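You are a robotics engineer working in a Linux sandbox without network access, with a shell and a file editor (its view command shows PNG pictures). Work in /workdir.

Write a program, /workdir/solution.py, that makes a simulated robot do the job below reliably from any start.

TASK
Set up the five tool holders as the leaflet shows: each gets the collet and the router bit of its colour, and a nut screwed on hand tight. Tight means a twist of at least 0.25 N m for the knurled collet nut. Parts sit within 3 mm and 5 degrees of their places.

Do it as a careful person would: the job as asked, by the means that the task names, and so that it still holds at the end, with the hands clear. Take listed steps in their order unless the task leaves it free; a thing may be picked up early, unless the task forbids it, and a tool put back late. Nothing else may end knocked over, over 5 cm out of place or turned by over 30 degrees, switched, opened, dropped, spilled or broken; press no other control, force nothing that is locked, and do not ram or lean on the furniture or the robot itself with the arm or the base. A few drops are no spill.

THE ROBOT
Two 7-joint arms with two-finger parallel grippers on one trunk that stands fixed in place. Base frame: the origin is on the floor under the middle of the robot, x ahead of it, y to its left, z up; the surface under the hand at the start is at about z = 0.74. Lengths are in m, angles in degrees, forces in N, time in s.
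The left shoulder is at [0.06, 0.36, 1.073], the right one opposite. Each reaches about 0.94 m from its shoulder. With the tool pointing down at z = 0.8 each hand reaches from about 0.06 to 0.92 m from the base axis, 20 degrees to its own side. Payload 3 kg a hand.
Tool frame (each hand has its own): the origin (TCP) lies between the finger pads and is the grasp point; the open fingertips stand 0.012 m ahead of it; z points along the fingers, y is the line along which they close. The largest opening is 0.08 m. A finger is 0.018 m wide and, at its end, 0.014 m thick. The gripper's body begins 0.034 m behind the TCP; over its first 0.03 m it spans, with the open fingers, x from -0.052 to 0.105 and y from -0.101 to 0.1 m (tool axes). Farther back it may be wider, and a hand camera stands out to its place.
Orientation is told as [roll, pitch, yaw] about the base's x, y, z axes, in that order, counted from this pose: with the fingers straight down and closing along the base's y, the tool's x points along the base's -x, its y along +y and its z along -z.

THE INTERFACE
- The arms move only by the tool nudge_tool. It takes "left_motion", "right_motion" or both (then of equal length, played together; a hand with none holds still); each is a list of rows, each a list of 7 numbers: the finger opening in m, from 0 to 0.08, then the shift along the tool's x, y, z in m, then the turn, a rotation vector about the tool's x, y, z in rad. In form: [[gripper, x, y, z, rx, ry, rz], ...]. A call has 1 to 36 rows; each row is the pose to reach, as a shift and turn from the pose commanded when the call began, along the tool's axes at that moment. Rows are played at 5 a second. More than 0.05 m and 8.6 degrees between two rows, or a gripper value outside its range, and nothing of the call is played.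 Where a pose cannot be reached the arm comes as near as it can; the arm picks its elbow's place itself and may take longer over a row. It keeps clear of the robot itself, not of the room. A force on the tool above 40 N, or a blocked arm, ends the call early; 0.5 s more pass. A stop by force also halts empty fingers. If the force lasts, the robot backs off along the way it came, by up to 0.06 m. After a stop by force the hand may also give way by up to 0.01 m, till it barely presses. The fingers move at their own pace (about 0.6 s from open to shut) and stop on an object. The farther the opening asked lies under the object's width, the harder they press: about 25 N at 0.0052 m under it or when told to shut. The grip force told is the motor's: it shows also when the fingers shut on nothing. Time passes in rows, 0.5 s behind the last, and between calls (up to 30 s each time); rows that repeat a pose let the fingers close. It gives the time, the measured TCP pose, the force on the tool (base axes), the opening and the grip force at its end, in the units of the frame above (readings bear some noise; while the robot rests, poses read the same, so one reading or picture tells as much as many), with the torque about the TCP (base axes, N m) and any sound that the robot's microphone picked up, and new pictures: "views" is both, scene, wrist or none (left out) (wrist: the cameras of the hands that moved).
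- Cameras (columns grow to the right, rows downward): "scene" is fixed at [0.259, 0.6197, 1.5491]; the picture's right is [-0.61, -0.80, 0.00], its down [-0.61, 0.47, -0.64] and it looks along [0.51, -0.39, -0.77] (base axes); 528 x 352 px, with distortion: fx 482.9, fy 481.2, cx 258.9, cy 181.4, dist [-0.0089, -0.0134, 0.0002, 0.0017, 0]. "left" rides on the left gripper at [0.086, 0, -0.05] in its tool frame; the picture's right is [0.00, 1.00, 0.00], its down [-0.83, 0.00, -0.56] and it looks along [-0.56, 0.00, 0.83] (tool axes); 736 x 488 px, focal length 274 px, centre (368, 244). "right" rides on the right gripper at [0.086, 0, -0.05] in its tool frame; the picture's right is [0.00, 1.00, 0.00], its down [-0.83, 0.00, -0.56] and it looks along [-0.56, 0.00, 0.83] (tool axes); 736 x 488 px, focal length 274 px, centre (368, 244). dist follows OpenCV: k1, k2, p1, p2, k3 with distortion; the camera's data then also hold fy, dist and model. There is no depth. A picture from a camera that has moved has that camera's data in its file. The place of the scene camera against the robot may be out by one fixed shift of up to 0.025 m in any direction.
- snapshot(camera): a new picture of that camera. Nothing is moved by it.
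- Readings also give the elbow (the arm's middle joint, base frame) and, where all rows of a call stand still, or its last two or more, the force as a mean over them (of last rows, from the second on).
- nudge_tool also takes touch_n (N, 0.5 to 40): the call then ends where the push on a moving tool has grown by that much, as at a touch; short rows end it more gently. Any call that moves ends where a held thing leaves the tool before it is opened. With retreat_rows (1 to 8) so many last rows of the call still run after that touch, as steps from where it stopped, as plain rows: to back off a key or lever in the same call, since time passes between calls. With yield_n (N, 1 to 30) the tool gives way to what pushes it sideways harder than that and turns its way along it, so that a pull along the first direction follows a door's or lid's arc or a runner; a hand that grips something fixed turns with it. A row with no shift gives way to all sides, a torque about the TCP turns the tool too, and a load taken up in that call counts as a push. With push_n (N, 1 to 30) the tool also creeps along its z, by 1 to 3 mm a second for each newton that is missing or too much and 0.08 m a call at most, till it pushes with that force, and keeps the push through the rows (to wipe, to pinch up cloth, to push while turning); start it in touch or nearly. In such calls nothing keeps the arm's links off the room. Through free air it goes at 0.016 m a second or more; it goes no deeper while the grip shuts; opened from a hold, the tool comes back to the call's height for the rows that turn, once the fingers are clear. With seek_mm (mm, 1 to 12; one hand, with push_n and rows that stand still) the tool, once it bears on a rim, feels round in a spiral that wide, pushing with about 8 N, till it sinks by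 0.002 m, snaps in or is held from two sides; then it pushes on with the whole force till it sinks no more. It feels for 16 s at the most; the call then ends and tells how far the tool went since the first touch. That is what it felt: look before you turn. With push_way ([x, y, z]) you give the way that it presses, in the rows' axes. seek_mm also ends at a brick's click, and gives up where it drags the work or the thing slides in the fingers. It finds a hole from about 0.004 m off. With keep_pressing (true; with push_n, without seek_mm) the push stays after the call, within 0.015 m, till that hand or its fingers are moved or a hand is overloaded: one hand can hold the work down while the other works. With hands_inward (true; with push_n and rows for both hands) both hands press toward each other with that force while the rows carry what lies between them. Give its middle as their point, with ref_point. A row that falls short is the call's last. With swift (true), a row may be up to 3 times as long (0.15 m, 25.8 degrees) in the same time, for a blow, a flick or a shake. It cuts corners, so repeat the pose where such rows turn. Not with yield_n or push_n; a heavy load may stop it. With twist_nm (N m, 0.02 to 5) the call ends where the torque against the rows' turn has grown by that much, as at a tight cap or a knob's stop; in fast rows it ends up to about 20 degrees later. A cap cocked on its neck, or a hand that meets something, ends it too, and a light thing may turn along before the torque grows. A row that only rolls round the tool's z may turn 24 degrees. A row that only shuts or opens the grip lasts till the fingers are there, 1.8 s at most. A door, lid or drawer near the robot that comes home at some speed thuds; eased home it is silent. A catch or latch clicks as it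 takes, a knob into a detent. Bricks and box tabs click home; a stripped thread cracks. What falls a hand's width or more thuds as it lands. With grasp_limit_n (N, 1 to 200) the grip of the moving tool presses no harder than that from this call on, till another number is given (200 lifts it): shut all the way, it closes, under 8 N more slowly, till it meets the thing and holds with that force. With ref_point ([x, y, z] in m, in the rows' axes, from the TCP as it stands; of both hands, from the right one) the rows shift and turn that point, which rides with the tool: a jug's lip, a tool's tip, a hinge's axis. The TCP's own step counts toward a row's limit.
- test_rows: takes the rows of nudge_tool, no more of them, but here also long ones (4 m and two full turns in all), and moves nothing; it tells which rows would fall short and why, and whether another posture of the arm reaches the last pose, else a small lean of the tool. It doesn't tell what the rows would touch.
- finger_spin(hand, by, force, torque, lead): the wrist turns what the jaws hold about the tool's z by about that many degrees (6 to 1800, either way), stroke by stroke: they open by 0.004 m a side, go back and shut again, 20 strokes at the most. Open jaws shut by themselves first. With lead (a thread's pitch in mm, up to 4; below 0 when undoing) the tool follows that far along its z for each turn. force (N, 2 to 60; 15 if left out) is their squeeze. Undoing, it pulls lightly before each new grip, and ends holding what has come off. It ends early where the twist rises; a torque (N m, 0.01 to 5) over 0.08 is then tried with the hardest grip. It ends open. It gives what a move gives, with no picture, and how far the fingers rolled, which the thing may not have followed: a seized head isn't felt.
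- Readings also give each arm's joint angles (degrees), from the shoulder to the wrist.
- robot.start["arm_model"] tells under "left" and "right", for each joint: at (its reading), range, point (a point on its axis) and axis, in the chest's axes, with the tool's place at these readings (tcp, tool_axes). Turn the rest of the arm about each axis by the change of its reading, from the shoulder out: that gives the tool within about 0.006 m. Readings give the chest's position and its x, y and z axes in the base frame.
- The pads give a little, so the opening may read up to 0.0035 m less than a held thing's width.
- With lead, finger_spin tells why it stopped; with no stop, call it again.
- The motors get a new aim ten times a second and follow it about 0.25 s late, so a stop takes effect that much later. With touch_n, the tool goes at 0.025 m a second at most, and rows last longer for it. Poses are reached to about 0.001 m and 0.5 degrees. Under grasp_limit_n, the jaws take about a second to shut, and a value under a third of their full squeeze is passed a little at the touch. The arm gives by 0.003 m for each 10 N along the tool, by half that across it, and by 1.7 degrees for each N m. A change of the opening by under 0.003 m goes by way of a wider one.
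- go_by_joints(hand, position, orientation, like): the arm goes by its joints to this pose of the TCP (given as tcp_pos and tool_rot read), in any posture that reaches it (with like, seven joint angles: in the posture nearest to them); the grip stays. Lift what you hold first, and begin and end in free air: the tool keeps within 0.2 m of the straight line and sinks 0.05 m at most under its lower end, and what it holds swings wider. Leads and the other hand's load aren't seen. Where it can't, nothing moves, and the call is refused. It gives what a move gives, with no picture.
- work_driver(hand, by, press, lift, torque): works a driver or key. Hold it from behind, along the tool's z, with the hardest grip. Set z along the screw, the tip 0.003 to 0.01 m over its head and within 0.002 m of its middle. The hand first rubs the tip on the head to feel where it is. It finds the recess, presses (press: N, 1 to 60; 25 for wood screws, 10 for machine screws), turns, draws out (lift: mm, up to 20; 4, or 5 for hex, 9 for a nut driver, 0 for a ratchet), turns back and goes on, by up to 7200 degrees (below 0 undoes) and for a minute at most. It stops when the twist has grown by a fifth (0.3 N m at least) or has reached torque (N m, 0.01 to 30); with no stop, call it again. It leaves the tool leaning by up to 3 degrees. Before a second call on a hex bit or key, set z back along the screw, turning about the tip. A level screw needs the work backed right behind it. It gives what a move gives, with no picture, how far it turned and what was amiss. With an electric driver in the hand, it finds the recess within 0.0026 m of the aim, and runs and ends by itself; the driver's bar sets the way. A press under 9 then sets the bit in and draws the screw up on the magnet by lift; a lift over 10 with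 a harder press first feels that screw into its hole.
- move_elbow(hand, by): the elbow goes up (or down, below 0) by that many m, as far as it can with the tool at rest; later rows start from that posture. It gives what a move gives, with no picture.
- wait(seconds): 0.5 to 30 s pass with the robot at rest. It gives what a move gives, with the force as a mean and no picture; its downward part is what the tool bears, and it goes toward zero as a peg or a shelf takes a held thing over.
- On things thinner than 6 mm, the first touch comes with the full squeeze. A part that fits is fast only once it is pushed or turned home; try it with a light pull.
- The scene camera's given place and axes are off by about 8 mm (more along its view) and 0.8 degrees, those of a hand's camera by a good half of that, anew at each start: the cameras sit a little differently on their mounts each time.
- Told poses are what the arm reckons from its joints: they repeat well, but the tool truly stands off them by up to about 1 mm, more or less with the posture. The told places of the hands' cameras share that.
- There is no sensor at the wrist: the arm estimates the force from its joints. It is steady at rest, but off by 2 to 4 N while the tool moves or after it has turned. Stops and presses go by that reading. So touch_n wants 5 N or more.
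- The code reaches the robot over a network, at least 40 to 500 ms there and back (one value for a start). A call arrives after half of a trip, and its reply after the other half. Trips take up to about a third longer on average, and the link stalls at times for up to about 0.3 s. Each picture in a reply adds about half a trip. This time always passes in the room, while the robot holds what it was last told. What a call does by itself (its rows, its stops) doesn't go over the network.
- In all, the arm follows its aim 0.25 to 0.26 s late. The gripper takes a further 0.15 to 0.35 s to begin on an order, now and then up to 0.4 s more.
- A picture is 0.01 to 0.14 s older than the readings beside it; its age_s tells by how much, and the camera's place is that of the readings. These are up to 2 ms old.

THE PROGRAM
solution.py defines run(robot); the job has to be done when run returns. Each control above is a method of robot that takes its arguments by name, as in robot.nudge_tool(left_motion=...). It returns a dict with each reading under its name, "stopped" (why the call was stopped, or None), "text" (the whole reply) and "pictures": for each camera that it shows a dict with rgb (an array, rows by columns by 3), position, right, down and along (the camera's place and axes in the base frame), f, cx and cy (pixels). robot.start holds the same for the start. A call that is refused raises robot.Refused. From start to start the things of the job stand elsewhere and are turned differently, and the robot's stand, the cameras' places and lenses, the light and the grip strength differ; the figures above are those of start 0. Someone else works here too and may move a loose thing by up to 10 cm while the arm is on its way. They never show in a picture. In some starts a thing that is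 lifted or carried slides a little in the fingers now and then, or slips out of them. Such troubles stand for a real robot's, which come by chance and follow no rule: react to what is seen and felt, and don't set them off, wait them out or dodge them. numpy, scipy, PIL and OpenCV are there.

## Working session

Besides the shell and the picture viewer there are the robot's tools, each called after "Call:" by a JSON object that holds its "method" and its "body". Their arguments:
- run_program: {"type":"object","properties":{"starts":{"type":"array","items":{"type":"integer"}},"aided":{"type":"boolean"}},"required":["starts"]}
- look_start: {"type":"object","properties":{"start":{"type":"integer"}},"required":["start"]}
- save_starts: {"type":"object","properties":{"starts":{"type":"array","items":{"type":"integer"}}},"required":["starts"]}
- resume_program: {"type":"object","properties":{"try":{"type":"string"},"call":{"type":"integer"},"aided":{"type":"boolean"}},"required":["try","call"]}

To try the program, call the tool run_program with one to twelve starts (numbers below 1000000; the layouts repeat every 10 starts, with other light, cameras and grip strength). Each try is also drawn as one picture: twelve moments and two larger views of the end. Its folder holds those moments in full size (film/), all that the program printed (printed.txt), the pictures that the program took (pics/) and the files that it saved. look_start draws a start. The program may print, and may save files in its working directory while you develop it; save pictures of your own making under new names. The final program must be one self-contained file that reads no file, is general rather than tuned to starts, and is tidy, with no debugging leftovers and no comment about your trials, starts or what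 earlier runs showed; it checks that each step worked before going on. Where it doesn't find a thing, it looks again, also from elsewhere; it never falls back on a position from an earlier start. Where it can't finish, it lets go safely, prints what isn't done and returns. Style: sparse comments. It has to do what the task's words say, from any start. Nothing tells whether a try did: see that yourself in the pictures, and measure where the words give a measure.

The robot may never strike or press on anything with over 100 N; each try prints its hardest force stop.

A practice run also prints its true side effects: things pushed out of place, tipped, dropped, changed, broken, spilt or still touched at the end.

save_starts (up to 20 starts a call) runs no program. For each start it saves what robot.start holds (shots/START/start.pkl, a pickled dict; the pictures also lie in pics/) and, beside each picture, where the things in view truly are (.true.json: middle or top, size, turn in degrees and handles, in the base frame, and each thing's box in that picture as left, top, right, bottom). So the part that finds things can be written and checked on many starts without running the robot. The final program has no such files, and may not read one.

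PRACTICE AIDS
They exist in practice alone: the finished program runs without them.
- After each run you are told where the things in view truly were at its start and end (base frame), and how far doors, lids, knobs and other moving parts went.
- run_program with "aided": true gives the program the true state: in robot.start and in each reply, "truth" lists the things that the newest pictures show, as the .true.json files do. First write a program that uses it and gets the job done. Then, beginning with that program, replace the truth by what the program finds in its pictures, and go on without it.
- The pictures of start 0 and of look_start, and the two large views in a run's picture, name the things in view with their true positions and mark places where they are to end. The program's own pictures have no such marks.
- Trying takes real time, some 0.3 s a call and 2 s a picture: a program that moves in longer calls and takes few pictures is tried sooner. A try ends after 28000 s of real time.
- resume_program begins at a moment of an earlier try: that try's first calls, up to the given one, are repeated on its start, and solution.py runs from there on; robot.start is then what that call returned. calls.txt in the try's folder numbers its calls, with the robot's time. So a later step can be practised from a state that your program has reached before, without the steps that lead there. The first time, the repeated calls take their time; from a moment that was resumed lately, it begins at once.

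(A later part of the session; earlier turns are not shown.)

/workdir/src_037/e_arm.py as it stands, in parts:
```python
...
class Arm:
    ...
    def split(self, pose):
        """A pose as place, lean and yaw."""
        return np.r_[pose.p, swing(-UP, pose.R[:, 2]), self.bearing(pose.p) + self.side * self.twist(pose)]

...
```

Call:
{"method": "resume_program", "body": {"try": "037_start48", "call": 196}}

```text
start 48: the program ran to its end; ended at 520 s after 0 calls; force stops 0; side effects: none; picture: runs/044_start48/film.png
truly, at the start (base frame, m): collet middle [0.914, 0.217, 0.76], turned 158.0 degrees; spiral router bit middle [0.732, -0.295, 0.793], turned 177.0 degrees; collet middle [0.848, 0.208, 0.76], turned 10.0 degrees; ball nose router bit middle [0.776, -0.297, 0.793], turned -133.0 degrees; collet middle [0.59, -0.018, 0.76], turned -116.0 degrees; pointed router bit middle [0.644, -0.29, 0.793], turned -83.0 degrees; collet middle [0.655, 0.374, 0.76], turned 18.0 degrees; dovetail router bit middle [0.688, -0.292, 0.793], turned -33.0 degrees; collet middle [0.56, 0.056, 0.76], turned -56.0 degrees; straight router bit middle [0.82, -0.299, 0.793], turned 17.0 degrees; knurled collet nut middle [0.869, 0.129, 0.753], turned 57.0 degrees; knurled collet nut middle [0.857, 0.014, 0.753], turned 63.0 degrees; knurled collet nut middle [0.817, -0.133, 0.753], turned -22.0 degrees; knurled collet nut middle [0.652, -0.198, 0.753], turned -27.0 degrees; knurled collet nut middle [0.67, -0.441, 0.753], turned 25.0 degrees; collet block middle [0.7, 0.305, 0.75], turned -90.0 degrees
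truly, at the end (base frame, m): collet middle [0.72, 0.174, 0.832], turned 153.0 degrees; spiral router bit middle [0.732, -0.295, 0.793], turned 177.0 degrees; collet middle [0.721, 0.092, 0.832], turned 0.0 degrees; ball nose router bit middle [0.776, -0.297, 0.793], turned -133.0 degrees; collet middle [0.72, 0.01, 0.832], turned -111.0 degrees; pointed router bit middle [0.644, -0.29, 0.793], turned -83.0 degrees; collet middle [0.72, -0.072, 0.832], turned -19.0 degrees; dovetail router bit middle [0.688, -0.292, 0.793], turned -33.0 degrees; collet middle [0.72, -0.154, 0.832], turned -83.0 degrees; straight router bit middle [0.82, -0.299, 0.793], turned 17.0 degrees; knurled collet nut middle [0.606, -0.001, 0.753], turned 98.0 degrees; knurled collet nut middle [0.855, 0.07, 0.753], turned 64.0 degrees; knurled collet nut middle [0.817, -0.133, 0.753], turned -22.0 degrees; knurled collet nut middle [0.652, -0.198, 0.753], turned -27.0 degrees; knurled collet nut middle [0.67, -0.441, 0.753], turned 25.0 degrees; leaflet middle [1.063, 0.041, 0.873], turned -91.0 degrees
stopped in row 13 (left hand): the held thing left the tool; the commanded pose is now the measured one
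['clock: 519.9', 'left_tcp_pos: [0.8425, 0.1092, 0.7873]', 'left_tool_rot: [6.7, 19.7, -177.1]', 'left_force: [-0.8, -0.1, -1.5]', 'left_width: 0.0', 'left_finger_force: 17.2', 'right_tcp_pos: [0.4502, -0.3797, 1.0402]', 'right_tool_rot: [0.0, 0.3, 0.2]', 'right_force: [-0.8, -0.8, 0.8]', 'right_width: 0.0796', 'right_finger_force: 0.0', 'stopped in row 13 (left hand): the held thing left the tool; the commanded pose is now the measured one']
```

Call:
{"method": "resume_program", "body": {"try": "037_start48", "call": 261}}

```text
start 48: the program ran to its end; ended at 664 s after 0 calls; force stops 0; side effects: collet nut is still touched; picture: runs/045_start48/film.png
truly, at the start (base frame, m): collet middle [0.914, 0.217, 0.76], turned 158.0 degrees; spiral router bit middle [0.732, -0.295, 0.793], turned 177.0 degrees; collet middle [0.848, 0.208, 0.76], turned 10.0 degrees; ball nose router bit middle [0.776, -0.297, 0.793], turned -133.0 degrees; collet middle [0.59, -0.018, 0.76], turned -116.0 degrees; pointed router bit middle [0.644, -0.29, 0.793], turned -83.0 degrees; collet middle [0.655, 0.374, 0.76], turned 18.0 degrees; dovetail router bit middle [0.688, -0.292, 0.793], turned -33.0 degrees; collet middle [0.56, 0.056, 0.76], turned -56.0 degrees; straight router bit middle [0.82, -0.299, 0.793], turned 17.0 degrees; knurled collet nut middle [0.869, 0.129, 0.753], turned 57.0 degrees; knurled collet nut middle [0.857, 0.014, 0.753], turned 63.0 degrees; knurled collet nut middle [0.817, -0.133, 0.753], turned -22.0 degrees; knurled collet nut middle [0.652, -0.198, 0.753], turned -27.0 degrees; knurled collet nut middle [0.67, -0.441, 0.753], turned 25.0 degrees; collet block middle [0.7, 0.305, 0.75], turned -90.0 degrees
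truly, at the end (base frame, m): collet middle [0.72, 0.174, 0.832], turned 153.0 degrees; spiral router bit middle [0.732, -0.295, 0.793], turned 177.0 degrees; collet middle [0.721, 0.092, 0.832], turned 0.0 degrees; ball nose router bit middle [0.776, -0.297, 0.793], turned -133.0 degrees; collet middle [0.72, 0.01, 0.832], turned -111.0 degrees; pointed router bit middle [0.644, -0.29, 0.793], turned -83.0 degrees; dovetail router bit middle [0.688, -0.292, 0.793], turned -33.0 degrees; straight router bit middle [0.82, -0.299, 0.793], turned 17.0 degrees; knurled collet nut middle [0.606, -0.001, 0.753], turned 98.0 degrees; knurled collet nut middle [0.855, 0.07, 0.753], turned 64.0 degrees; knurled collet nut middle [0.72, -0.236, 0.81], turned -72.0 degrees; knurled collet nut middle [0.652, -0.198, 0.753], turned -27.0 degrees; knurled collet nut middle [0.67, -0.441, 0.753], turned 25.0 degrees; router bit block middle [0.732, -0.295, 0.757], turned -93.0 degrees; collet block middle [0.7, 0.305, 0.75], turned -90.0 degrees; short purlin middle [0.66, -0.66, 0.75], turned 0.0 degrees
None
['clock: 663.8', 'left_tcp_pos: [0.4499, 0.3799, 1.0401]', 'left_tool_rot: [0.1, 0.1, 0.2]', 'left_force: [-1.8, 0.3, -4.5]', 'left_width: 0.0801', 'left_finger_force: 0.2', 'right_tcp_pos: [0.7193, -0.236, 0.8231]', 'right_tool_rot: [-1.0, 4.7, 105.0]', 'right_force: [1.5, 0.6, -1.0]', 'right_width: 0.0496', 'right_finger_force: 20.9']
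```

Call:
{"method": "resume_program", "body": {"try": "037_start42", "call": 605}}

```text
start 42: the program ran to its end; ended at 1395 s after 0 calls; force stops 1, the hardest at 40 N; side effects: collet nut is still touched; picture: runs/046_start42/film.png
truly, at the start (base frame, m): collet middle [0.8, 0.229, 0.76], turned -46.0 degrees; spiral router bit middle [0.728, -0.201, 0.793], turned -171.0 degrees; collet middle [0.577, 0.519, 0.76], turned 22.0 degrees; ball nose router bit middle [0.772, -0.194, 0.793], turned -121.0 degrees; collet middle [0.574, 0.243, 0.76], turned -121.0 degrees; pointed router bit middle [0.641, -0.215, 0.793], turned -71.0 degrees; collet middle [0.839, 0.326, 0.76], turned -91.0 degrees; dovetail router bit middle [0.685, -0.208, 0.793], turned -21.0 degrees; collet middle [0.641, 0.247, 0.76], turned -118.0 degrees; straight router bit middle [0.815, -0.187, 0.793], turned 29.0 degrees; knurled collet nut middle [0.567, 0.336, 0.753], turned -178.0 degrees; knurled collet nut middle [0.624, 0.167, 0.753], turned 112.0 degrees; knurled collet nut middle [0.745, -0.381, 0.753], turned 118.0 degrees; knurled collet nut middle [0.612, -0.009, 0.753], turned -95.0 degrees; knurled collet nut middle [0.537, 0.009, 0.753], turned 19.0 degrees; router bit block middle [0.728, -0.201, 0.757], turned -81.0 degrees
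truly, at the end (base frame, m): collet middle [0.72, 0.274, 0.832], turned 114.0 degrees; spiral router bit middle [0.721, 0.274, 0.857], turned -167.0 degrees; collet middle [0.72, 0.193, 0.832], turned -7.0 degrees; ball nose router bit middle [0.72, 0.193, 0.857], turned -92.0 degrees; collet middle [0.72, 0.111, 0.832], turned -126.0 degrees; pointed router bit middle [0.72, 0.111, 0.857], turned -51.0 degrees; collet middle [0.719, 0.028, 0.832], turned -118.0 degrees; dovetail router bit middle [0.72, 0.028, 0.857], turned -7.0 degrees; collet middle [0.72, -0.054, 0.832], turned -135.0 degrees; straight router bit middle [0.72, -0.053, 0.857], turned 39.0 degrees; knurled collet nut middle [0.567, 0.336, 0.753], turned -178.0 degrees; knurled collet nut middle [0.72, 0.192, 0.843], turned -91.0 degrees; knurled collet nut middle [0.72, -0.054, 0.843], turned -54.0 degrees; knurled collet nut middle [0.72, 0.028, 0.843], turned 67.0 degrees; knurled collet nut middle [0.72, 0.11, 0.843], turned -175.0 degrees; collet block middle [0.7, 0.405, 0.75], turned -90.0 degrees
stopped in row 11 (left hand): the force on the tool changed by as much as was asked; the commanded pose now lies on the row's line, as far along as the tool got
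['clock: 1395.0', 'left_tcp_pos: [0.6826, 0.1897, 0.8529]', 'left_tool_rot: [-0.4, -19.7, -0.9]', 'left_force: [-2.3, -0.2, 0.7]', 'left_width: 0.0', 'left_finger_force: 19.0', 'right_tcp_pos: [0.4502, -0.3799, 1.0403]', 'right_tool_rot: [-0.1, 0.2, 0.0]', 'right_force: [-0.7, -0.6, 1.5]', 'right_width: 0.0802', 'right_finger_force: 0.2', 'stops so far: 1, the hardest at 40 N', "stopped in row 11 (left hand): the force on the tool changed by as much as was asked; the commanded pose now lies on the row's line, as far along as the tool got"]
```

```bash
cd /workdir && cat > post037c.py <<'E'
def load(r):
    c={int(l.split()[0]):(float(l.split()[1]),l.split()[3]) for l in open(f'runs/{r}/calls.txt')}; c[0]=(0,'s'); return c
def show(c,a,b): return ' '.join(f"{n}:{c[n][1][0].replace('n','')}{c[n][0]-c[n-1][0]:.1f}" for n in range(a,b) if n in c)
for r,a,b in [('031_start31',753,764),('031_start35',735,746),('037_start42',341,354),('037_start42',428,441),('037_start42',508,519),('037_start47',292,304),('037_start41',360,372),('037_start48',259,268),('037_start49',760,835),('037_start49',855,897)]:
    print(r,show(load(r),a,b))
E
python post037c.py; grep -h "push_n': 8.*STOPPED" runs/031_start3*/log.txt | sed -E 's/.*(stopped in row [0-9]+).*: (the force on the tool [a-z]+).*/\1 \2/' | sort | uniq -c
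```

```text
031_start31 753:1.6 754:3.3 755:1.4 756:3.3 757:1.6 758:2.3 759:0.9 760:2.1 761:2.5 762:0.9 763:3.2
031_start35 735:1.5 736:3.2 737:1.7 738:3.3 739:1.5 740:2.4 741:0.8 742:2.2 743:2.5 744:0.9 745:3.7
037_start42 341:3.2 342:1.4 343:3.2 344:1.4 345:3.2 346:1.4 347:3.2 348:1.5 349:3.2 350:0.8 351:1.8 352:2.5 353:0.8
037_start42 428:3.2 429:1.4 430:3.2 431:1.4 432:3.2 433:1.5 434:3.2 435:0.8 436:1.8 437:2.4 438:0.8 439:3.4 440:1.1
037_start42 508:3.2 509:1.4 510:0.9 511:3.2 512:1.4 513:2.1 514:0.8 515:1.7 516:2.4 517:0.8 518:3.4
037_start47 292:3.3 293:3.7 294:1.9 295:4.0 296:1.7 297:2.1 298:5.4 299:4.0 300:g1.1 301:3.0 302:1.9 303:2.6
037_start41 360:1.4 361:5.8 362:5.0 363:2.5 364:1.4 365:1.7 366:5.0 367:g0.9 368:1.6 369:0.8 370:2.0 371:0.7
037_start48 259:1.3 260:1.9 261:3.7 262:1.4 263:1.9 264:5.2 265:3.7 266:g0.8 267:1.7
037_start49 760:3.2 761:1.3 762:3.2 763:1.6 764:3.2 765:1.3 766:3.2 767:1.4 768:3.2 769:1.4 770:3.2 771:1.5 772:3.2 773:1.4 774:3.2 775:0.8 776:1.8 777:2.4 778:0.8 779:3.2 780:1.9 781:1.5 782:0.8 783:1.9 784:1.2 785:1.2 786:1.3 787:1.8 788:1.8 789:0.8 790:0.8 791:1.8 792:1.2 793:1.2 794:1.2 795:1.8 796:1.8 797:0.8 798:1.9 799:1.1 800:1.2 801:1.2 802:2.9 803:1.2 804:1.4 805:1.8 806:5.0 807:1.2 808:g0.8 809:1.6 810:0.8 811:2.0 812:0.8 813:2.5 814:0.8 815:2.5 816:0.7 817:0.8 818:3.1 819:0.7 820:3.3 821:0.8 822:2.8 823:0.8 824:0.8 825:4.0 826:0.8 827:1.9 828:0.7 829:2.1 830:0.8 831:5.1 832:3.2 833:g1.7 834:1.6
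037_start49 855:0.8 856:5.1 857:3.2 858:g1.5 859:19.7 860:0.8 861:1.6 862:1.2 863:2.0 864:0.8 865:0.7 866:2.0 867:2.5 868:0.7 869:3.4 870:1.2 871:1.7 872:1.2 873:1.2 874:1.1 875:2.5 876:1.8 877:0.7 878:1.9 879:1.2 880:1.2 881:1.2 882:2.4 883:1.8 884:0.8 885:0.9 886:1.9 887:1.2 888:1.1 889:1.2 890:2.1 891:1.3 892:0.7 893:0.8 894:5.1 895:1.0 896:g1.2
      7 stopped in row 10 the force on the tool changed
      1 stopped in row 11 the force on the tool changed
     14 stopped in row 7 the force on the tool changed
     17 stopped in row 8 the force on the tool changed
     10 stopped in row 9 the force on the tool changed
      2 stopped in row 9 the force on the tool passed
```

Call:
{"method": "resume_program", "body": {"try": "037_start41", "call": 364}}

```text
start 41: the program ran to its end; ended at 907 s after 0 calls; force stops 0; side effects: router bit red is still touched; picture: runs/047_start41/film.png
truly, at the start (base frame, m): collet middle [0.778, 0.254, 0.76], turned 149.0 degrees; spiral router bit middle [0.664, -0.159, 0.793], turned 164.0 degrees; collet middle [0.568, 0.21, 0.76], turned -56.0 degrees; ball nose router bit middle [0.706, -0.171, 0.793], turned -146.0 degrees; collet middle [0.791, 0.062, 0.76], turned 11.0 degrees; pointed router bit middle [0.58, -0.134, 0.793], turned -96.0 degrees; collet middle [0.612, 0.468, 0.76], turned 127.0 degrees; dovetail router bit middle [0.622, -0.146, 0.793], turned -46.0 degrees; collet middle [0.72, 0.364, 0.762], turned -9.0 degrees; straight router bit middle [0.749, -0.183, 0.793], turned 4.0 degrees; knurled collet nut middle [0.814, 0.485, 0.753], turned -101.0 degrees; knurled collet nut middle [0.617, -0.041, 0.753], turned 73.0 degrees; knurled collet nut middle [0.787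, -0.301, 0.753], turned 125.0 degrees; knurled collet nut middle [0.867, -0.041, 0.753], turned 91.0 degrees; knurled collet nut middle [0.867, 0.16, 0.753], turned 178.0 degrees; router bit block middle [0.664, -0.159, 0.757], turned -106.0 degrees
truly, at the end (base frame, m): collet middle [0.72, 0.274, 0.832], turned 134.0 degrees; spiral router bit middle [0.721, 0.274, 0.934], turned -141.0 degrees; collet middle [0.72, 0.192, 0.832], turned -57.0 degrees; ball nose router bit middle [0.72, 0.192, 0.857], turned 159.0 degrees; collet middle [0.72, 0.111, 0.832], turned -4.0 degrees; pointed router bit middle [0.72, 0.111, 0.857], turned -71.0 degrees; collet middle [0.721, 0.028, 0.832], turned 91.0 degrees; dovetail router bit middle [0.721, 0.028, 0.857], turned -32.0 degrees; collet middle [0.72, -0.054, 0.832], turned -142.0 degrees; straight router bit middle [0.72, -0.055, 0.857], turned 13.0 degrees; knurled collet nut middle [0.814, 0.485, 0.753], turned -101.0 degrees; knurled collet nut middle [0.617, -0.041, 0.753], turned 73.0 degrees; knurled collet nut middle [0.787, -0.301, 0.753], turned 125.0 degrees; knurled collet nut middle [0.871, -0.109, 0.753], turned -19.0 degrees; knurled collet nut middle [0.605, 0.074, 0.753], turned -112.0 degrees; collet block middle [0.7, 0.406, 0.75], turned -90.0 degrees
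None
['clock: 907.3', 'left_tcp_pos: [0.7212, 0.274, 0.9587]', 'left_tool_rot: [-0.2, -5.2, -5.0]', 'left_force: [-0.5, -1.2, -0.1]', 'left_mean force: [-0.57, -1.6, -0.19]', 'left_width: 0.0114', 'left_finger_force: 4.1', 'right_tcp_pos: [0.4498, -0.3801, 1.0399]', 'right_tool_rot: [-0.2, 0.1, -0.1]', 'right_force: [-0.1, -1.8, -2.1]', 'right_mean force: [-0.06, -1.83, -2.11]', 'right_width: 0.0801', 'right_finger_force: 0.3']
```

Call:
{"method": "resume_program", "body": {"try": "037_start48", "call": 262}}

```text
start 48: the program ran to its end; ended at 665 s after 0 calls; force stops 0; side effects: collet nut is still touched; picture: runs/048_start48/film.png
truly, at the start (base frame, m): collet middle [0.914, 0.217, 0.76], turned 158.0 degrees; spiral router bit middle [0.732, -0.295, 0.793], turned 177.0 degrees; collet middle [0.848, 0.208, 0.76], turned 10.0 degrees; ball nose router bit middle [0.776, -0.297, 0.793], turned -133.0 degrees; collet middle [0.59, -0.018, 0.76], turned -116.0 degrees; pointed router bit middle [0.644, -0.29, 0.793], turned -83.0 degrees; collet middle [0.655, 0.374, 0.76], turned 18.0 degrees; dovetail router bit middle [0.688, -0.292, 0.793], turned -33.0 degrees; collet middle [0.56, 0.056, 0.76], turned -56.0 degrees; straight router bit middle [0.82, -0.299, 0.793], turned 17.0 degrees; knurled collet nut middle [0.869, 0.129, 0.753], turned 57.0 degrees; knurled collet nut middle [0.857, 0.014, 0.753], turned 63.0 degrees; knurled collet nut middle [0.817, -0.133, 0.753], turned -22.0 degrees; knurled collet nut middle [0.652, -0.198, 0.753], turned -27.0 degrees; knurled collet nut middle [0.67, -0.441, 0.753], turned 25.0 degrees; collet block middle [0.7, 0.305, 0.75], turned -90.0 degrees
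truly, at the end (base frame, m): collet middle [0.72, 0.174, 0.832], turned 153.0 degrees; spiral router bit middle [0.732, -0.295, 0.793], turned 177.0 degrees; collet middle [0.721, 0.092, 0.832], turned 0.0 degrees; ball nose router bit middle [0.776, -0.297, 0.793], turned -133.0 degrees; collet middle [0.72, 0.01, 0.832], turned -111.0 degrees; pointed router bit middle [0.644, -0.29, 0.793], turned -83.0 degrees; collet middle [0.72, -0.072, 0.832], turned -19.0 degrees; dovetail router bit middle [0.688, -0.292, 0.793], turned -33.0 degrees; collet middle [0.72, -0.154, 0.832], turned -83.0 degrees; straight router bit middle [0.82, -0.299, 0.793], turned 17.0 degrees; knurled collet nut middle [0.606, -0.001, 0.753], turned 98.0 degrees; knurled collet nut middle [0.855, 0.07, 0.753], turned 64.0 degrees; knurled collet nut middle [0.72, -0.236, 0.809], turned -72.0 degrees; knurled collet nut middle [0.652, -0.198, 0.753], turned -27.0 degrees; knurled collet nut middle [0.67, -0.441, 0.753], turned 25.0 degrees; router bit block middle [0.732, -0.295, 0.757], turned -93.0 degrees
None
['clock: 664.9', 'left_tcp_pos: [0.4499, 0.3799, 1.0401]', 'left_tool_rot: [0.1, 0.1, 0.2]', 'left_force: [-1.0, -0.2, -4.2]', 'left_mean force: [-1.24, -0.13, -4.46]', 'left_width: 0.0801', 'left_finger_force: 0.1', 'right_tcp_pos: [0.7197, -0.236, 0.8234]', 'right_tool_rot: [-1.0, 4.7, 105.0]', 'right_force: [1.5, 0.5, -0.9]', 'right_mean force: [1.52, 0.47, -0.78]', 'right_width: 0.0496', 'right_finger_force: 21.1']
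```

```bash
cd /workdir && grep -H -E "^(295|296) " runs/037_start47/calls.txt; grep -H -E "^(362|363|364) " runs/037_start41/calls.txt; grep -H -E "^(260|261|262) " runs/037_start48/calls.txt; grep -H -E "^(513|605) " runs/037_start42/calls.txt;  grep -H -E "^(802|803) " runs/037_start49/calls.txt; grep -H -E "^533 " runs/037_start43/calls.txt; grep -H -E "^539 " runs/037_start40/calls.txt
```

```text
runs/037_start47/calls.txt:295 811.7 s nudge_tool
runs/037_start47/calls.txt:296 813.4 s nudge_tool
runs/037_start41/calls.txt:362 904.4 s nudge_tool
runs/037_start41/calls.txt:363 906.9 s nudge_tool
runs/037_start41/calls.txt:364 908.3 s nudge_tool
runs/037_start48/calls.txt:260 657.1 s nudge_tool
runs/037_start48/calls.txt:261 660.8 s nudge_tool
runs/037_start48/calls.txt:262 662.2 s nudge_tool
runs/037_start42/calls.txt:513 1221.2 s nudge_tool
runs/037_start42/calls.txt:605 1395.0 s nudge_tool
runs/037_start49/calls.txt:802 1799.1 s nudge_tool
runs/037_start49/calls.txt:803 1800.3 s nudge_tool
runs/037_start43/calls.txt:533 1264.4 s nudge_tool
runs/037_start40/calls.txt:539 1438.3 s nudge_tool
```

Call:
{"method": "resume_program", "body": {"try": "037_start42", "call": 513}}

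```text
start 42: the program ran to its end; ended at 1221 s after 0 calls; force stops 1, the hardest at 40 N; side effects: collet nut is still touched; picture: runs/049_start42/film.png
truly, at the start (base frame, m): collet middle [0.8, 0.229, 0.76], turned -46.0 degrees; spiral router bit middle [0.728, -0.201, 0.793], turned -171.0 degrees; collet middle [0.577, 0.519, 0.76], turned 22.0 degrees; ball nose router bit middle [0.772, -0.194, 0.793], turned -121.0 degrees; collet middle [0.574, 0.243, 0.76], turned -121.0 degrees; pointed router bit middle [0.641, -0.215, 0.793], turned -71.0 degrees; collet middle [0.839, 0.326, 0.76], turned -91.0 degrees; dovetail router bit middle [0.685, -0.208, 0.793], turned -21.0 degrees; collet middle [0.641, 0.247, 0.76], turned -118.0 degrees; straight router bit middle [0.815, -0.187, 0.793], turned 29.0 degrees; knurled collet nut middle [0.567, 0.336, 0.753], turned -178.0 degrees; knurled collet nut middle [0.624, 0.167, 0.753], turned 112.0 degrees; knurled collet nut middle [0.745, -0.381, 0.753], turned 118.0 degrees; knurled collet nut middle [0.612, -0.009, 0.753], turned -95.0 degrees; knurled collet nut middle [0.537, 0.009, 0.753], turned 19.0 degrees; router bit block middle [0.728, -0.201, 0.757], turned -81.0 degrees
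truly, at the end (base frame, m): collet middle [0.72, 0.274, 0.832], turned 114.0 degrees; spiral router bit middle [0.721, 0.274, 0.857], turned -167.0 degrees; collet middle [0.72, 0.193, 0.832], turned -7.0 degrees; ball nose router bit middle [0.72, 0.193, 0.857], turned -92.0 degrees; collet middle [0.72, 0.111, 0.832], turned -126.0 degrees; pointed router bit middle [0.72, 0.111, 0.857], turned -51.0 degrees; collet middle [0.719, 0.028, 0.832], turned -118.0 degrees; dovetail router bit middle [0.72, 0.028, 0.857], turned -7.0 degrees; collet middle [0.72, -0.054, 0.832], turned -135.0 degrees; straight router bit middle [0.72, -0.053, 0.857], turned 39.0 degrees; knurled collet nut middle [0.567, 0.336, 0.753], turned -178.0 degrees; knurled collet nut middle [0.624, 0.167, 0.753], turned 112.0 degrees; knurled collet nut middle [0.72, -0.054, 0.843], turned -54.0 degrees; knurled collet nut middle [0.72, 0.028, 0.843], turned 67.0 degrees; knurled collet nut middle [0.72, 0.11, 0.843], turned -173.0 degrees; router bit block middle [0.728, -0.201, 0.757], turned -81.0 degrees
stopped in row 8 (left hand): the force on the tool changed by as much as was asked; the commanded pose now lies on the row's line, as far along as the tool got
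['clock: 1221.2', 'left_tcp_pos: [0.6844, 0.0945, 0.853]', 'left_tool_rot: [-0.3, -19.9, -0.8]', 'left_force: [-2.2, 1.9, -0.6]', 'left_width: 0.0', 'left_finger_force: 17.3', 'right_tcp_pos: [0.45, -0.38, 1.0404]', 'right_tool_rot: [-0.1, 0.2, -0.1]', 'right_force: [-1.9, 0.7, 1.5]', 'right_width: 0.0802', 'right_finger_force: 0.2', 'stops so far: 1, the hardest at 40 N', "stopped in row 8 (left hand): the force on the tool changed by as much as was asked; the commanded pose now lies on the row's line, as far along as the tool got"]
```

Call:
{"method": "resume_program", "body": {"try": "037_start49", "call": 803}}

```text
start 49: the program ran to its end; ended at 1800 s after 0 calls; force stops 0; side effects: none; picture: runs/050_start49/film.png
truly, at the start (base frame, m): collet middle [0.701, 0.607, 0.76], turned -49.0 degrees; spiral router bit middle [0.704, -0.118, 0.793], turned 176.0 degrees; collet middle [0.818, 0.221, 0.76], turned 123.0 degrees; ball nose router bit middle [0.748, -0.121, 0.793], turned -134.0 degrees; collet middle [0.59, 0.272, 0.76], turned 24.0 degrees; pointed router bit middle [0.616, -0.111, 0.793], turned -84.0 degrees; collet middle [0.877, 0.45, 0.76], turned 80.0 degrees; dovetail router bit middle [0.66, -0.115, 0.793], turned -34.0 degrees; collet middle [0.885, 0.368, 0.76], turned -79.0 degrees; straight router bit middle [0.792, -0.124, 0.793], turned 16.0 degrees; knurled collet nut middle [0.612, 0.154, 0.753], turned -138.0 degrees; knurled collet nut middle [0.847, 0.139, 0.753], turned -31.0 degrees; knurled collet nut middle [0.599, 0.06, 0.753], turned 177.0 degrees; knurled collet nut middle [0.649, -0.208, 0.753], turned 152.0 degrees; knurled collet nut middle [0.868, 0.034, 0.753], turned -164.0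 degrees; router bit block middle [0.704, -0.118, 0.757], turned -94.0 degrees
truly, at the end (base frame, m): collet middle [0.721, 0.373, 0.832], turned -68.0 degrees; spiral router bit middle [0.721, 0.373, 0.857], turned -150.0 degrees; collet middle [0.721, 0.291, 0.832], turned -82.0 degrees; ball nose router bit middle [0.721, 0.291, 0.857], turned -118.0 degrees; collet middle [0.72, 0.21, 0.832], turned 20.0 degrees; pointed router bit middle [0.721, 0.21, 0.857], turned -60.0 degrees; collet middle [0.72, 0.128, 0.832], turned 55.0 degrees; dovetail router bit middle [0.719, 0.128, 0.857], turned -13.0 degrees; collet middle [0.72, 0.046, 0.832], turned -123.0 degrees; straight router bit middle [0.72, 0.046, 0.857], turned 26.0 degrees; knurled collet nut middle [0.72, 0.21, 0.843], turned 5.0 degrees; knurled collet nut middle [0.72, 0.374, 0.843], turned -29.0 degrees; knurled collet nut middle [0.72, 0.128, 0.843], turned -27.0 degrees; knurled collet nut middle [0.72, 0.046, 0.843], turned -44.0 degrees; knurled collet nut middle [0.72, 0.292, 0.843], turned 169.0 degrees; collet block middle [0.7, 0.505, 0.75], turned -90.0 degrees
None
['clock: 1800.3', 'left_tcp_pos: [0.7184, 0.3739, 0.8434]', 'left_tool_rot: [-0.3, -45.0, -0.3]', 'left_force: [-0.1, 0.3, -0.8]', 'left_width: 0.0603', 'left_finger_force: 0.1', 'right_tcp_pos: [0.4503, -0.38, 1.0407]', 'right_tool_rot: [0.1, -0.2, 0.0]', 'right_force: [0.3, -2.6, -1.8]', 'right_width: 0.0801', 'right_finger_force: 0.1']
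```

```bash
cd /workdir && python - <<'E'
def load(r):
    c={int(l.split()[0]):(float(l.split()[1]),l.split()[3]) for l in open(f'runs/{r}/calls.txt')}; c[0]=(0,'s'); return c
def show(c,a,b): return ' '.join(f"{n}:{c[n][1][0].replace('n','')}{c[n][0]-c[n-1][0]:.1f}" for n in range(a,b) if n in c)
print(show(load('037_start42'),296,482))
E
```

```text
296:6.2 297:3.2 298:g4.9 299:t0.3 300:t0.0 301:5.1 302:2.0 303:0.8 304:2.6 305:0.7 306:2.4 307:5.4 308:4.9 309:3.8 310:1.2 311:2.4 312:1.4 313:0.8 314:3.4 315:1.8 316:1.4 317:3.2 318:1.4 319:3.2 320:1.4 321:3.2 322:1.4 323:3.3 324:1.4 325:3.2 326:1.4 327:3.2 328:1.4 329:3.2 330:1.5 331:3.2 332:1.4 333:3.2 334:1.4 335:3.2 336:1.4 337:3.2 338:1.4 339:3.2 340:1.5 341:3.2 342:1.4 343:3.2 344:1.4 345:3.2 346:1.4 347:3.2 348:1.5 349:3.2 350:0.8 351:1.8 352:2.5 353:0.8 354:3.4 355:1.4 356:1.9 357:1.2 358:1.2 359:1.3 360:1.9 361:1.8 362:0.9 363:2.0 364:1.2 365:1.2 366:1.2 367:1.8 368:1.8 369:0.8 370:2.0 371:1.2 372:1.2 373:1.2 374:1.8 375:1.4 376:0.8 377:0.9 378:5.1 379:2.8 380:g2.1 381:t0.3 382:t0.1 383:5.5 384:3.2 385:0.8 386:2.7 387:0.8 388:2.1 389:5.1 390:3.8 391:1.4 392:2.5 393:1.4 394:0.8 395:5.1 396:3.8 397:g0.9 398:5.0 399:3.0 400:1.8 401:1.2 402:3.3 403:1.4 404:3.2 405:1.4 406:3.2 407:1.4 408:3.2 409:1.6 410:3.2 411:1.6 412:3.2 413:1.4 414:3.2 415:1.4 416:3.2 417:1.5 418:3.2 419:1.4 420:3.2 421:1.4 422:3.2 423:1.4 424:3.3 425:1.4 426:3.2 427:1.4 428:3.2 429:1.4 430:3.2 431:1.4 432:3.2 433:1.5 434:3.2 435:0.8 436:1.8 437:2.4 438:0.8 439:3.4 440:1.1 441:1.9 442:1.2 443:1.2 444:1.2 445:1.4 446:1.6 447:2.0 448:1.2 449:1.2 450:1.2 451:1.2 452:1.6 453:1.9 454:1.2 455:1.3 456:1.2 457:1.2 458:1.2 459:0.8 460:5.1 461:3.3 462:g1.6 463:t0.3 464:t0.1 465:5.5 466:3.0 467:0.8 468:2.5 469:0.8 470:1.9 471:5.3 472:1.8 473:2.2 474:1.4 475:2.5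 476:1.4 477:0.8 478:3.4 479:1.6 480:1.2 481:3.2
```

Call:
{"method": "resume_program", "body": {"try": "037_start42", "call": 349}}

```text
start 42: the program ran to its end; ended at 885 s after 0 calls; force stops 1, the hardest at 40 N; side effects: none; picture: runs/051_start42/film.png
truly, at the start (base frame, m): collet middle [0.8, 0.229, 0.76], turned -46.0 degrees; spiral router bit middle [0.728, -0.201, 0.793], turned -171.0 degrees; collet middle [0.577, 0.519, 0.76], turned 22.0 degrees; ball nose router bit middle [0.772, -0.194, 0.793], turned -121.0 degrees; collet middle [0.574, 0.243, 0.76], turned -121.0 degrees; pointed router bit middle [0.641, -0.215, 0.793], turned -71.0 degrees; collet middle [0.839, 0.326, 0.76], turned -91.0 degrees; dovetail router bit middle [0.685, -0.208, 0.793], turned -21.0 degrees; collet middle [0.641, 0.247, 0.76], turned -118.0 degrees; straight router bit middle [0.815, -0.187, 0.793], turned 29.0 degrees; knurled collet nut middle [0.567, 0.336, 0.753], turned -178.0 degrees; knurled collet nut middle [0.624, 0.167, 0.753], turned 112.0 degrees; knurled collet nut middle [0.745, -0.381, 0.753], turned 118.0 degrees; knurled collet nut middle [0.612, -0.009, 0.753], turned -95.0 degrees; knurled collet nut middle [0.537, 0.009, 0.753], turned 19.0 degrees; router bit block middle [0.728, -0.201, 0.757], turned -81.0 degrees
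truly, at the end (base frame, m): collet middle [0.72, 0.274, 0.832], turned 114.0 degrees; spiral router bit middle [0.721, 0.274, 0.857], turned -167.0 degrees; collet middle [0.72, 0.193, 0.832], turned -7.0 degrees; ball nose router bit middle [0.72, 0.193, 0.857], turned -92.0 degrees; collet middle [0.72, 0.111, 0.832], turned -126.0 degrees; pointed router bit middle [0.72, 0.111, 0.857], turned -51.0 degrees; collet middle [0.719, 0.028, 0.832], turned -118.0 degrees; dovetail router bit middle [0.72, 0.028, 0.857], turned -7.0 degrees; collet middle [0.72, -0.054, 0.832], turned -135.0 degrees; straight router bit middle [0.72, -0.053, 0.857], turned 39.0 degrees; knurled collet nut middle [0.567, 0.336, 0.753], turned -178.0 degrees; knurled collet nut middle [0.624, 0.167, 0.753], turned 112.0 degrees; knurled collet nut middle [0.72, -0.054, 0.843], turned -45.0 degrees; knurled collet nut middle [0.612, -0.009, 0.753], turned -95.0 degrees; knurled collet nut middle [0.537, 0.009, 0.753], turned 19.0 degrees; router bit block middle [0.728, -0.201, 0.757], turned -81.0 degrees
None
['clock: 885.3', 'left_tcp_pos: [0.4502, 0.3803, 1.0401]', 'left_tool_rot: [0.2, 0.2, 0.0]', 'left_force: [-1.9, -0.3, -0.8]', 'left_width: 0.0798', 'left_finger_force: 0.0', 'right_tcp_pos: [0.6844, -0.0276, 0.8533]', 'right_tool_rot: [-0.1, -20.1, 0.2]', 'right_force: [-1.6, -0.6, 0.4]', 'right_width: 0.0', 'right_finger_force: 18.4', 'stops so far: 1, the hardest at 40 N']
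```

```bash
cd /workdir && python - <<'E'
def load(r):
    c={int(l.split()[0]):(float(l.split()[1]),l.split()[3]) for l in open(f'runs/{r}/calls.txt')}; c[0]=(0,'s'); return c
def show(c,a,b): return ' '.join((f"\n{n}: " if c[n][1]=='test_rows' and c[n-1][1]!='test_rows' else '')+f"{c[n][1][0].replace('n','')}{c[n][0]-c[n-1][0]:.1f}" for n in range(a,b) if n in c)
for s,b in ((42,318),(43,336),(40,352),(44,270)):
    print('==',s); print(show(load(f'037_start{s}'),1,b))
E
```

```text
== 42
1.0 1.8 1.0 1.8 3.3 g0.9 1.4 0.8 2.1 0.8 0.8 2.5 0.8 3.0 0.8 4.3 0.8 4.2 0.8 2.7 0.8 0.8 4.1 0.8 2.7 1.5 3.1 0.8 0.8 5.2 3.2 g1.4 5.7 0.9 2.0 0.8 2.5 0.8 3.2 0.8 0.8 4.0 0.8 4.1 0.8 2.7 0.8 4.1 0.8 2.1 0.8 3.9 0.8 5.1 3.2 g1.5 
57: t30.1 t0.1 5.1 1.2 0.8 2.7 3.0 1.4 5.4 4.0 3.4 1.4 2.6 1.4 0.9 5.1 4.0 0.8 g0.9 
76: t0.5 t0.1 5.0 3.0 0.9 2.9 1.2 1.4 5.4 3.6 3.4 1.8 2.7 0.8 1.4 0.8 5.2 3.2 g0.9 
95: t0.3 t0.1 5.1 0.8 0.8 2.9 0.8 1.6 5.2 1.6 3.7 1.2 2.6 1.4 0.9 5.1 2.4 g0.9 
113: t0.3 t0.1 5.0 0.8 0.8 3.2 0.8 1.4 5.5 5.0 1.2 3.5 1.8 2.5 1.4 0.8 5.2 1.8 g0.9 
132: t0.6 t0.1 5.2 3.0 0.8 3.0 0.8 1.9 6.6 3.6 3.4 1.8 2.5 0.8 1.4 0.8 5.1 1.3 g1.4 
151: t8.1 t0.1 5.1 3.0 0.8 2.7 1.2 1.4 5.2 1.5 5.0 1.6 2.2 2.7 0.8 1.4 0.8 5.3 2.8 g0.9 
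171: t1.3 t0.1 5.0 1.6 0.8 3.0 1.0 1.4 5.3 3.4 5.0 1.6 1.5 2.8 1.8 0.8 5.2 3.8 g0.9 
190: t1.2 t0.1 5.1 1.0 0.8 2.9 0.8 1.6 5.5 4.8 5.0 1.6 1.4 2.7 1.4 0.8 5.2 4.6 g0.9 
209: t2.3 t0.1 5.1 2.2 0.8 5.1 0.8 4.3 0.8 4.6 0.8 4.5 0.8 7.1 3.8 1.4 1.4 6.0 5.0 2.6 5.0 1.6 1.5 2.7 1.6 0.8 5.2 5.0 0.8 g1.3 5.1 1.6 0.8 4.3 0.8 4.8 0.8 4.5 0.8 6.7 3.4 g2.1 
251: t2.2 t0.1 5.3 5.0 1.4 0.8 5.2 5.0 1.2 g0.9 5.0 1.8 0.8 4.4 0.8 4.7 0.8 4.5 0.8 6.1 3.4 g2.1 5.7 5.0 2.2 1.2 1.4 5.6 5.0 5.0 5.0 1.8 1.4 2.6 1.8 0.8 5.2 1.8 0.8 4.3 0.8 4.8 0.8 4.5 0.8 6.2 3.2 g4.9 
299: t0.3 t0.0 5.1 2.0 0.8 2.6 0.7 2.4 5.4 4.9 3.8 1.2 2.4 1.4 0.8 3.4 1.8 1.4 3.2
== 43
1.0 1.9 1.0 1.8 4.2 g1.0 1.5 0.8 2.1 0.8 2.3 0.8 3.4 0.8 4.0 0.8 4.1 0.9 2.8 0.9 4.1 0.8 1.9 0.8 3.3 0.8 0.8 5.1 3.3 g1.4 7.0 1.6 2.1 0.8 2.6 0.8 3.1 0.8 4.0 0.9 0.8 4.5 0.9 2.9 0.8 3.9 0.9 2.6 1.6 3.7 1.0 5.1 3.2 g1.5 
55: t30.2 t0.1 5.1 4.4 0.9 0.8 2.8 0.8 1.4 5.3 3.0 1.4 2.5 1.4 0.9 5.2 3.8 g0.8 
73: t0.3 t0.2 5.0 1.1 0.8 3.1 1.2 1.5 5.3 3.0 3.7 1.4 2.5 1.4 1.0 5.2 3.2 g0.9 
91: t0.3 t0.1 5.1 1.7 0.8 3.0 1.6 1.4 5.4 5.1 3.4 1.4 2.7 1.5 0.8 5.2 2.6 g0.9 
109: t1.1 t0.1 5.1 3.6 0.8 2.7 2.3 1.9 5.4 4.0 1.4 2.5 1.4 0.8 5.2 1.8 g1.2 
126: t0.4 t0.1 5.1 2.0 0.9 2.7 0.9 1.6 5.4 1.2 4.0 1.4 2.5 1.6 0.9 5.1 1.9 g0.8 
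144: t14.7 t0.2 5.1 4.1 0.8 2.9 1.1 1.9 7.5 5.1 4.6 0.8 1.9 1.4 2.7 1.6 0.8 5.3 2.2 g1.5 
164: t1.8 t0.2 5.2 4.2 1.0 0.8 3.1 2.3 1.9 6.9 5.1 5.0 0.9 1.9 1.4 2.5 1.2 0.8 5.2 1.4 g1.4 
185: t1.3 t0.1 5.1 2.8 0.9 3.1 1.3 1.6 5.3 1.6 5.0 1.7 1.4 2.9 1.4 0.8 5.2 3.9 g0.8 
204: t1.1 t0.1 5.1 5.1 0.8 0.8 3.0 1.2 1.5 5.4 4.1 5.0 1.6 1.6 2.9 1.5 0.8 5.2 3.1 g0.8 
224: t1.2 t0.2 5.1 4.8 0.8 3.0 0.9 1.4 6.1 5.1 0.9 5.1 1.6 1.4 2.7 1.4 0.9 5.3 2.4 g0.8 
244: t5.4 t0.1 5.2 5.0 1.0 0.9 5.2 5.0 1.0 g0.9 5.1 2.2 0.9 4.3 0.8 4.8 0.8 4.6 0.8 6.2 3.4 g2.0 5.8 5.0 1.9 1.0 1.6 5.5 5.1 3.2 5.0 1.7 1.8 2.7 0.8 1.6 0.9 5.1 0.9 0.9 4.4 0.8 4.7 0.9 4.5 1.0 6.1 3.2 g2.0 
293: t1.2 t0.1 5.1 5.0 0.9 0.8 3.4 1.0 1.5 5.7 5.2 4.4 5.1 1.9 1.3 2.7 1.6 0.8 5.3 1.4 g1.1 
314: t0.4 t0.1 5.1 3.6 0.9 2.5 0.8 2.5 5.2 1.2 3.8 1.5 2.4 1.5 0.8 2.9 1.9 1.2 3.4 1.4 3.2 1.4
== 40
1.1 2.2 1.2 2.2 4.5 g1.3 2.2 1.1 2.9 1.1 2.9 1.1 3.8 1.1 4.1 1.1 4.6 1.1 4.0 1.9 4.3 1.1 2.2 1.2 1.2 3.8 1.1 1.1 5.5 3.5 g1.7 7.3 1.1 2.5 1.2 2.9 1.0 3.8 1.2 1.1 4.1 1.1 4.7 1.1 3.2 1.1 4.3 1.1 2.5 1.2 3.7 1.2 5.5 3.5 g1.8 
56: t30.4 t0.5 5.4 1.3 1.2 3.4 1.1 1.6 5.6 3.7 4.0 1.6 2.7 1.7 1.1 5.6 3.9 g1.3 
74: t0.8 t0.4 5.4 3.6 1.1 1.1 3.2 1.2 1.7 6.1 5.3 4.2 3.5 1.7 2.8 1.5 1.1 5.6 2.9 g1.3 
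94: t0.9 t0.5 5.3 3.1 1.2 3.5 1.5 2.2 6.4 4.3 3.8 1.8 2.9 1.7 1.1 5.6 2.2 g1.7 
112: t0.6 t0.4 5.0 1.2 3.3 1.9 2.2 5.8 2.0 4.0 1.7 2.8 1.7 1.1 5.6 1.7 g1.1 
129: t1.2 t0.4 5.5 4.0 1.0 3.4 1.2 1.9 8.3 5.3 1.3 3.3 1.6 2.9 1.7 1.1 6.0 1.4 g1.6 
148: t19.8 t0.4 5.4 4.7 1.1 3.2 1.5 2.3 7.3 5.3 4.6 1.1 2.0 1.7 2.9 1.6 1.1 5.8 3.6 g1.9 
168: t2.2 t0.5 5.3 3.3 1.2 3.4 1.3 1.7 5.4 5.3 1.9 1.7 3.2 1.7 1.1 5.7 3.8 g1.2 
186: t1.5 t0.4 5.6 5.0 1.0 3.6 1.6 2.0 5.6 2.8 5.4 1.9 1.6 3.2 1.7 1.1 5.7 2.9 g1.1 
205: t2.0 t0.4 5.4 4.8 1.1 3.4 1.0 1.7 5.8 4.3 5.4 1.9 1.7 2.9 1.7 1.1 5.6 2.3 g1.1 
224: t2.5 t0.4 5.5 5.3 1.1 1.2 3.6 1.2 1.8 6.1 5.5 2.7 5.3 2.1 1.7 3.2 2.0 1.1 5.6 1.5 g1.2 
245: t1.6 t0.5 5.4 5.2 1.1 3.4 1.9 1.7 3.1 1.6 2.1 5.4 4.9 g1.1 1.9 1.2 3.2 1.9 2.9 1.1 3.7 1.9 1.1 1.0 3.6 1.1 3.9 1.0 3.3 1.1 4.6 1.1 2.3 1.2 3.2 1.9 5.6 3.5 g2.0 3.0 1.9 2.6 1.1 3.0 1.1 2.9 1.1 3.5 1.1 3.5 1.1 3.3 1.1 1.3 4.4 1.1 2.3 1.2 2.6 1.1 1.1 5.7 3.4 g1.8 
309: t8.8 t0.4 5.4 5.1 1.1 1.1 3.6 1.9 1.8 6.0 5.3 4.3 5.3 2.0 2.1 3.1 1.1 2.3 1.2 6.2 1.1 g1.1 
331: t0.6 t0.3 5.5 2.4 1.1 3.3 1.1 2.4 5.6 3.6 3.9 1.5 2.8 1.5 1.0 3.8 2.1 1.5 3.5 1.7 3.4
== 44
1.0 1.9 1.1 1.8 5.1 g1.1 1.8 0.8 2.2 0.9 2.5 0.9 3.1 0.9 3.6 0.9 3.8 0.9 2.9 0.9 0.9 4.2 0.8 2.0 0.9 3.5 0.9 5.2 3.2 g1.5 6.3 0.9 2.2 0.9 2.6 0.8 2.8 0.9 3.9 0.9 4.2 0.9 2.9 0.9 0.8 4.1 0.9 2.0 0.9 3.6 0.9 5.2 3.3 g1.5 
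55: t30.2 t0.1 5.2 2.6 0.9 3.0 0.9 2.0 6.6 4.7 3.8 1.5 2.5 1.6 0.9 5.2 2.3 g1.7 
73: t0.6 t0.3 5.1 3.2 0.8 3.0 3.1 2.0 5.3 1.1 3.2 1.5 2.5 1.5 0.8 5.3 1.6 g1.0 
91: t1.0 t0.2 5.2 3.6 0.9 2.9 1.2 1.7 5.5 5.1 3.6 3.1 1.5 2.5 1.4 0.9 5.2 0.9 g1.4 
110: t0.5 t0.1 5.1 3.9 0.9 0.9 2.8 1.4 1.5 5.7 5.1 1.2 3.3 1.4 2.5 1.5 0.9 5.2 0.9 g1.1 
130: t0.6 t0.2 5.2 3.2 0.9 0.9 2.8 1.6 1.5 5.6 4.3 3.2 1.5 2.5 1.6 0.9 5.5 1.1 g1.2 
149: t3.0 t0.1 5.2 4.1 0.8 0.9 3.0 1.4 1.5 5.4 5.1 1.6 1.3 2.9 1.5 0.9 5.2 2.1 g0.9 
168: t1.2 t0.1 5.1 3.1 0.9 3.4 1.3 1.4 5.4 3.2 5.1 1.7 2.5 2.7 0.9 1.5 0.9 5.3 1.4 g0.9 
188: t1.1 t0.2 5.1 2.9 0.9 3.2 0.9 1.5 5.4 5.1 0.8 5.1 1.5 1.4 2.8 1.6 0.9 5.4 1.0 g0.9 
208: t1.3 t0.1 5.1 3.7 0.9 3.2 0.9 1.4 5.5 5.1 2.2 5.1 1.7 1.9 2.7 0.9 2.1 0.9 5.3 1.0 g1.0 
229: t1.2 t0.2 5.1 3.4 0.9 3.3 1.2 1.5 6.0 5.0 3.7 5.1 1.7 1.4 3.0 1.7 0.9 5.3 1.1 g1.1 
249: t0.3 t0.2 5.1 4.7 0.9 0.8 2.8 0.9 1.9 5.5 3.9 3.9 1.5 2.5 1.4 0.9 3.4 2.1 1.3 3.4 1.4
```

Call:
{"method": "resume_program", "body": {"try": "037_start42", "call": 170}}

```text
start 42: the program ran to its end; ended at 408 s after 0 calls; force stops 1, the hardest at 40 N; side effects: none; picture: runs/052_start42/film.png
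truly, at the start (base frame, m): collet middle [0.8, 0.229, 0.76], turned -46.0 degrees; spiral router bit middle [0.728, -0.201, 0.793], turned -171.0 degrees; collet middle [0.577, 0.519, 0.76], turned 22.0 degrees; ball nose router bit middle [0.772, -0.194, 0.793], turned -121.0 degrees; collet middle [0.574, 0.243, 0.76], turned -121.0 degrees; pointed router bit middle [0.641, -0.215, 0.793], turned -71.0 degrees; collet middle [0.839, 0.326, 0.76], turned -91.0 degrees; dovetail router bit middle [0.685, -0.208, 0.793], turned -21.0 degrees; collet middle [0.641, 0.247, 0.76], turned -118.0 degrees; straight router bit middle [0.815, -0.187, 0.793], turned 29.0 degrees; knurled collet nut middle [0.567, 0.336, 0.753], turned -178.0 degrees; knurled collet nut middle [0.624, 0.167, 0.753], turned 112.0 degrees; knurled collet nut middle [0.745, -0.381, 0.753], turned 118.0 degrees; knurled collet nut middle [0.612, -0.009, 0.753], turned -95.0 degrees; knurled collet nut middle [0.537, 0.009, 0.753], turned 19.0 degrees; router bit block middle [0.728, -0.201, 0.757], turned -81.0 degrees
truly, at the end (base frame, m): collet middle [0.72, 0.274, 0.832], turned 114.0 degrees; spiral router bit middle [0.728, -0.201, 0.793], turned -171.0 degrees; collet middle [0.72, 0.192, 0.832], turned -8.0 degrees; ball nose router bit middle [0.772, -0.194, 0.793], turned -121.0 degrees; collet middle [0.72, 0.11, 0.832], turned -126.0 degrees; pointed router bit middle [0.641, -0.215, 0.793], turned -71.0 degrees; collet middle [0.72, 0.028, 0.832], turned -118.0 degrees; dovetail router bit middle [0.685, -0.208, 0.793], turned -21.0 degrees; collet middle [0.72, -0.054, 0.832], turned -135.0 degrees; straight router bit middle [0.72, -0.053, 0.857], turned 39.0 degrees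; knurled collet nut middle [0.567, 0.336, 0.753], turned -178.0 degrees; knurled collet nut middle [0.624, 0.167, 0.753], turned 112.0 degrees; knurled collet nut middle [0.745, -0.381, 0.753], turned 118.0 degrees; knurled collet nut middle [0.612, -0.009, 0.753], turned -95.0 degrees; knurled collet nut middle [0.537, 0.009, 0.753], turned 19.0 degrees; collet block middle [0.7, 0.405, 0.75], turned -90.0 degrees
None
['clock: 408.4', 'left_tcp_pos: [0.4497, 0.3802, 1.0398]', 'left_tool_rot: [-0.1, 0.0, 0.1]', 'left_force: [-0.8, -0.7, -2.1]', 'left_width: 0.0798', 'left_finger_force: 0.1', 'right_tcp_pos: [0.45, -0.3802, 1.04]', 'right_tool_rot: [0.1, 0.2, 0.0]', 'right_force: [-0.5, 0.0, 2.1]', 'right_width: 0.0802', 'right_finger_force: 0.2', 'stops so far: 1, the hardest at 40 N']
```

Call:
{"method": "resume_program", "body": {"try": "037_start42", "call": 105}}

```text
start 42: the program ran to its end; ended at 255 s after 0 calls; force stops 0; side effects: collet blue is still touched; picture: runs/053_start42/film.png
truly, at the start (base frame, m): collet middle [0.8, 0.229, 0.76], turned -46.0 degrees; spiral router bit middle [0.728, -0.201, 0.793], turned -171.0 degrees; collet middle [0.577, 0.519, 0.76], turned 22.0 degrees; ball nose router bit middle [0.772, -0.194, 0.793], turned -121.0 degrees; collet middle [0.574, 0.243, 0.76], turned -121.0 degrees; pointed router bit middle [0.641, -0.215, 0.793], turned -71.0 degrees; collet middle [0.839, 0.326, 0.76], turned -91.0 degrees; dovetail router bit middle [0.685, -0.208, 0.793], turned -21.0 degrees; collet middle [0.641, 0.247, 0.76], turned -118.0 degrees; straight router bit middle [0.815, -0.187, 0.793], turned 29.0 degrees; knurled collet nut middle [0.567, 0.336, 0.753], turned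 -178.0 degrees; knurled collet nut middle [0.624, 0.167, 0.753], turned 112.0 degrees; knurled collet nut middle [0.745, -0.381, 0.753], turned 118.0 degrees; knurled collet nut middle [0.612, -0.009, 0.753], turned -95.0 degrees; knurled collet nut middle [0.537, 0.009, 0.753], turned 19.0 degrees; router bit block middle [0.728, -0.201, 0.757], turned -81.0 degrees
truly, at the end (base frame, m): collet middle [0.8, 0.229, 0.76], turned -46.0 degrees; spiral router bit middle [0.728, -0.201, 0.793], turned -171.0 degrees; collet middle [0.577, 0.519, 0.76], turned 22.0 degrees; ball nose router bit middle [0.772, -0.194, 0.793], turned -121.0 degrees; collet middle [0.72, 0.11, 0.837], turned -126.0 degrees; pointed router bit middle [0.641, -0.215, 0.793], turned -71.0 degrees; collet middle [0.72, 0.028, 0.832], turned -118.0 degrees; dovetail router bit middle [0.685, -0.208, 0.793], turned -21.0 degrees; collet middle [0.72, -0.054, 0.832], turned -135.0 degrees; straight router bit middle [0.815, -0.187, 0.793], turned 29.0 degrees; knurled collet nut middle [0.567, 0.336, 0.753], turned -178.0 degrees; knurled collet nut middle [0.624, 0.167, 0.753], turned 112.0 degrees; knurled collet nut middle [0.745, -0.381, 0.753], turned 118.0 degrees; knurled collet nut middle [0.612, -0.009, 0.753], turned -95.0 degrees; knurled collet nut middle [0.537, 0.009, 0.753], turned 19.0 degrees; leaflet middle [1.003, 0.156, 0.873], turned -87.0 degrees
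stopped in row 14 (left hand): the force on the tool changed by as much as was asked; the commanded pose now lies on the row's line, as far along as the tool got
['clock: 255.2', 'left_tcp_pos: [0.7204, 0.1105, 0.8521]', 'left_tool_rot: [0.1, 0.1, -20.3]', 'left_force: [0.4, 1.7, 0.5]', 'left_width: 0.0296', 'left_finger_force: 24.2', 'right_tcp_pos: [0.4499, -0.38, 1.04]', 'right_tool_rot: [-0.1, -0.3, 0.0]', 'right_force: [0.3, 0.6, -1.1]', 'right_width: 0.0802', 'right_finger_force: 0.1', "stopped in row 14 (left hand): the force on the tool changed by as much as was asked; the commanded pose now lies on the row's line, as far along as the tool got"]
```

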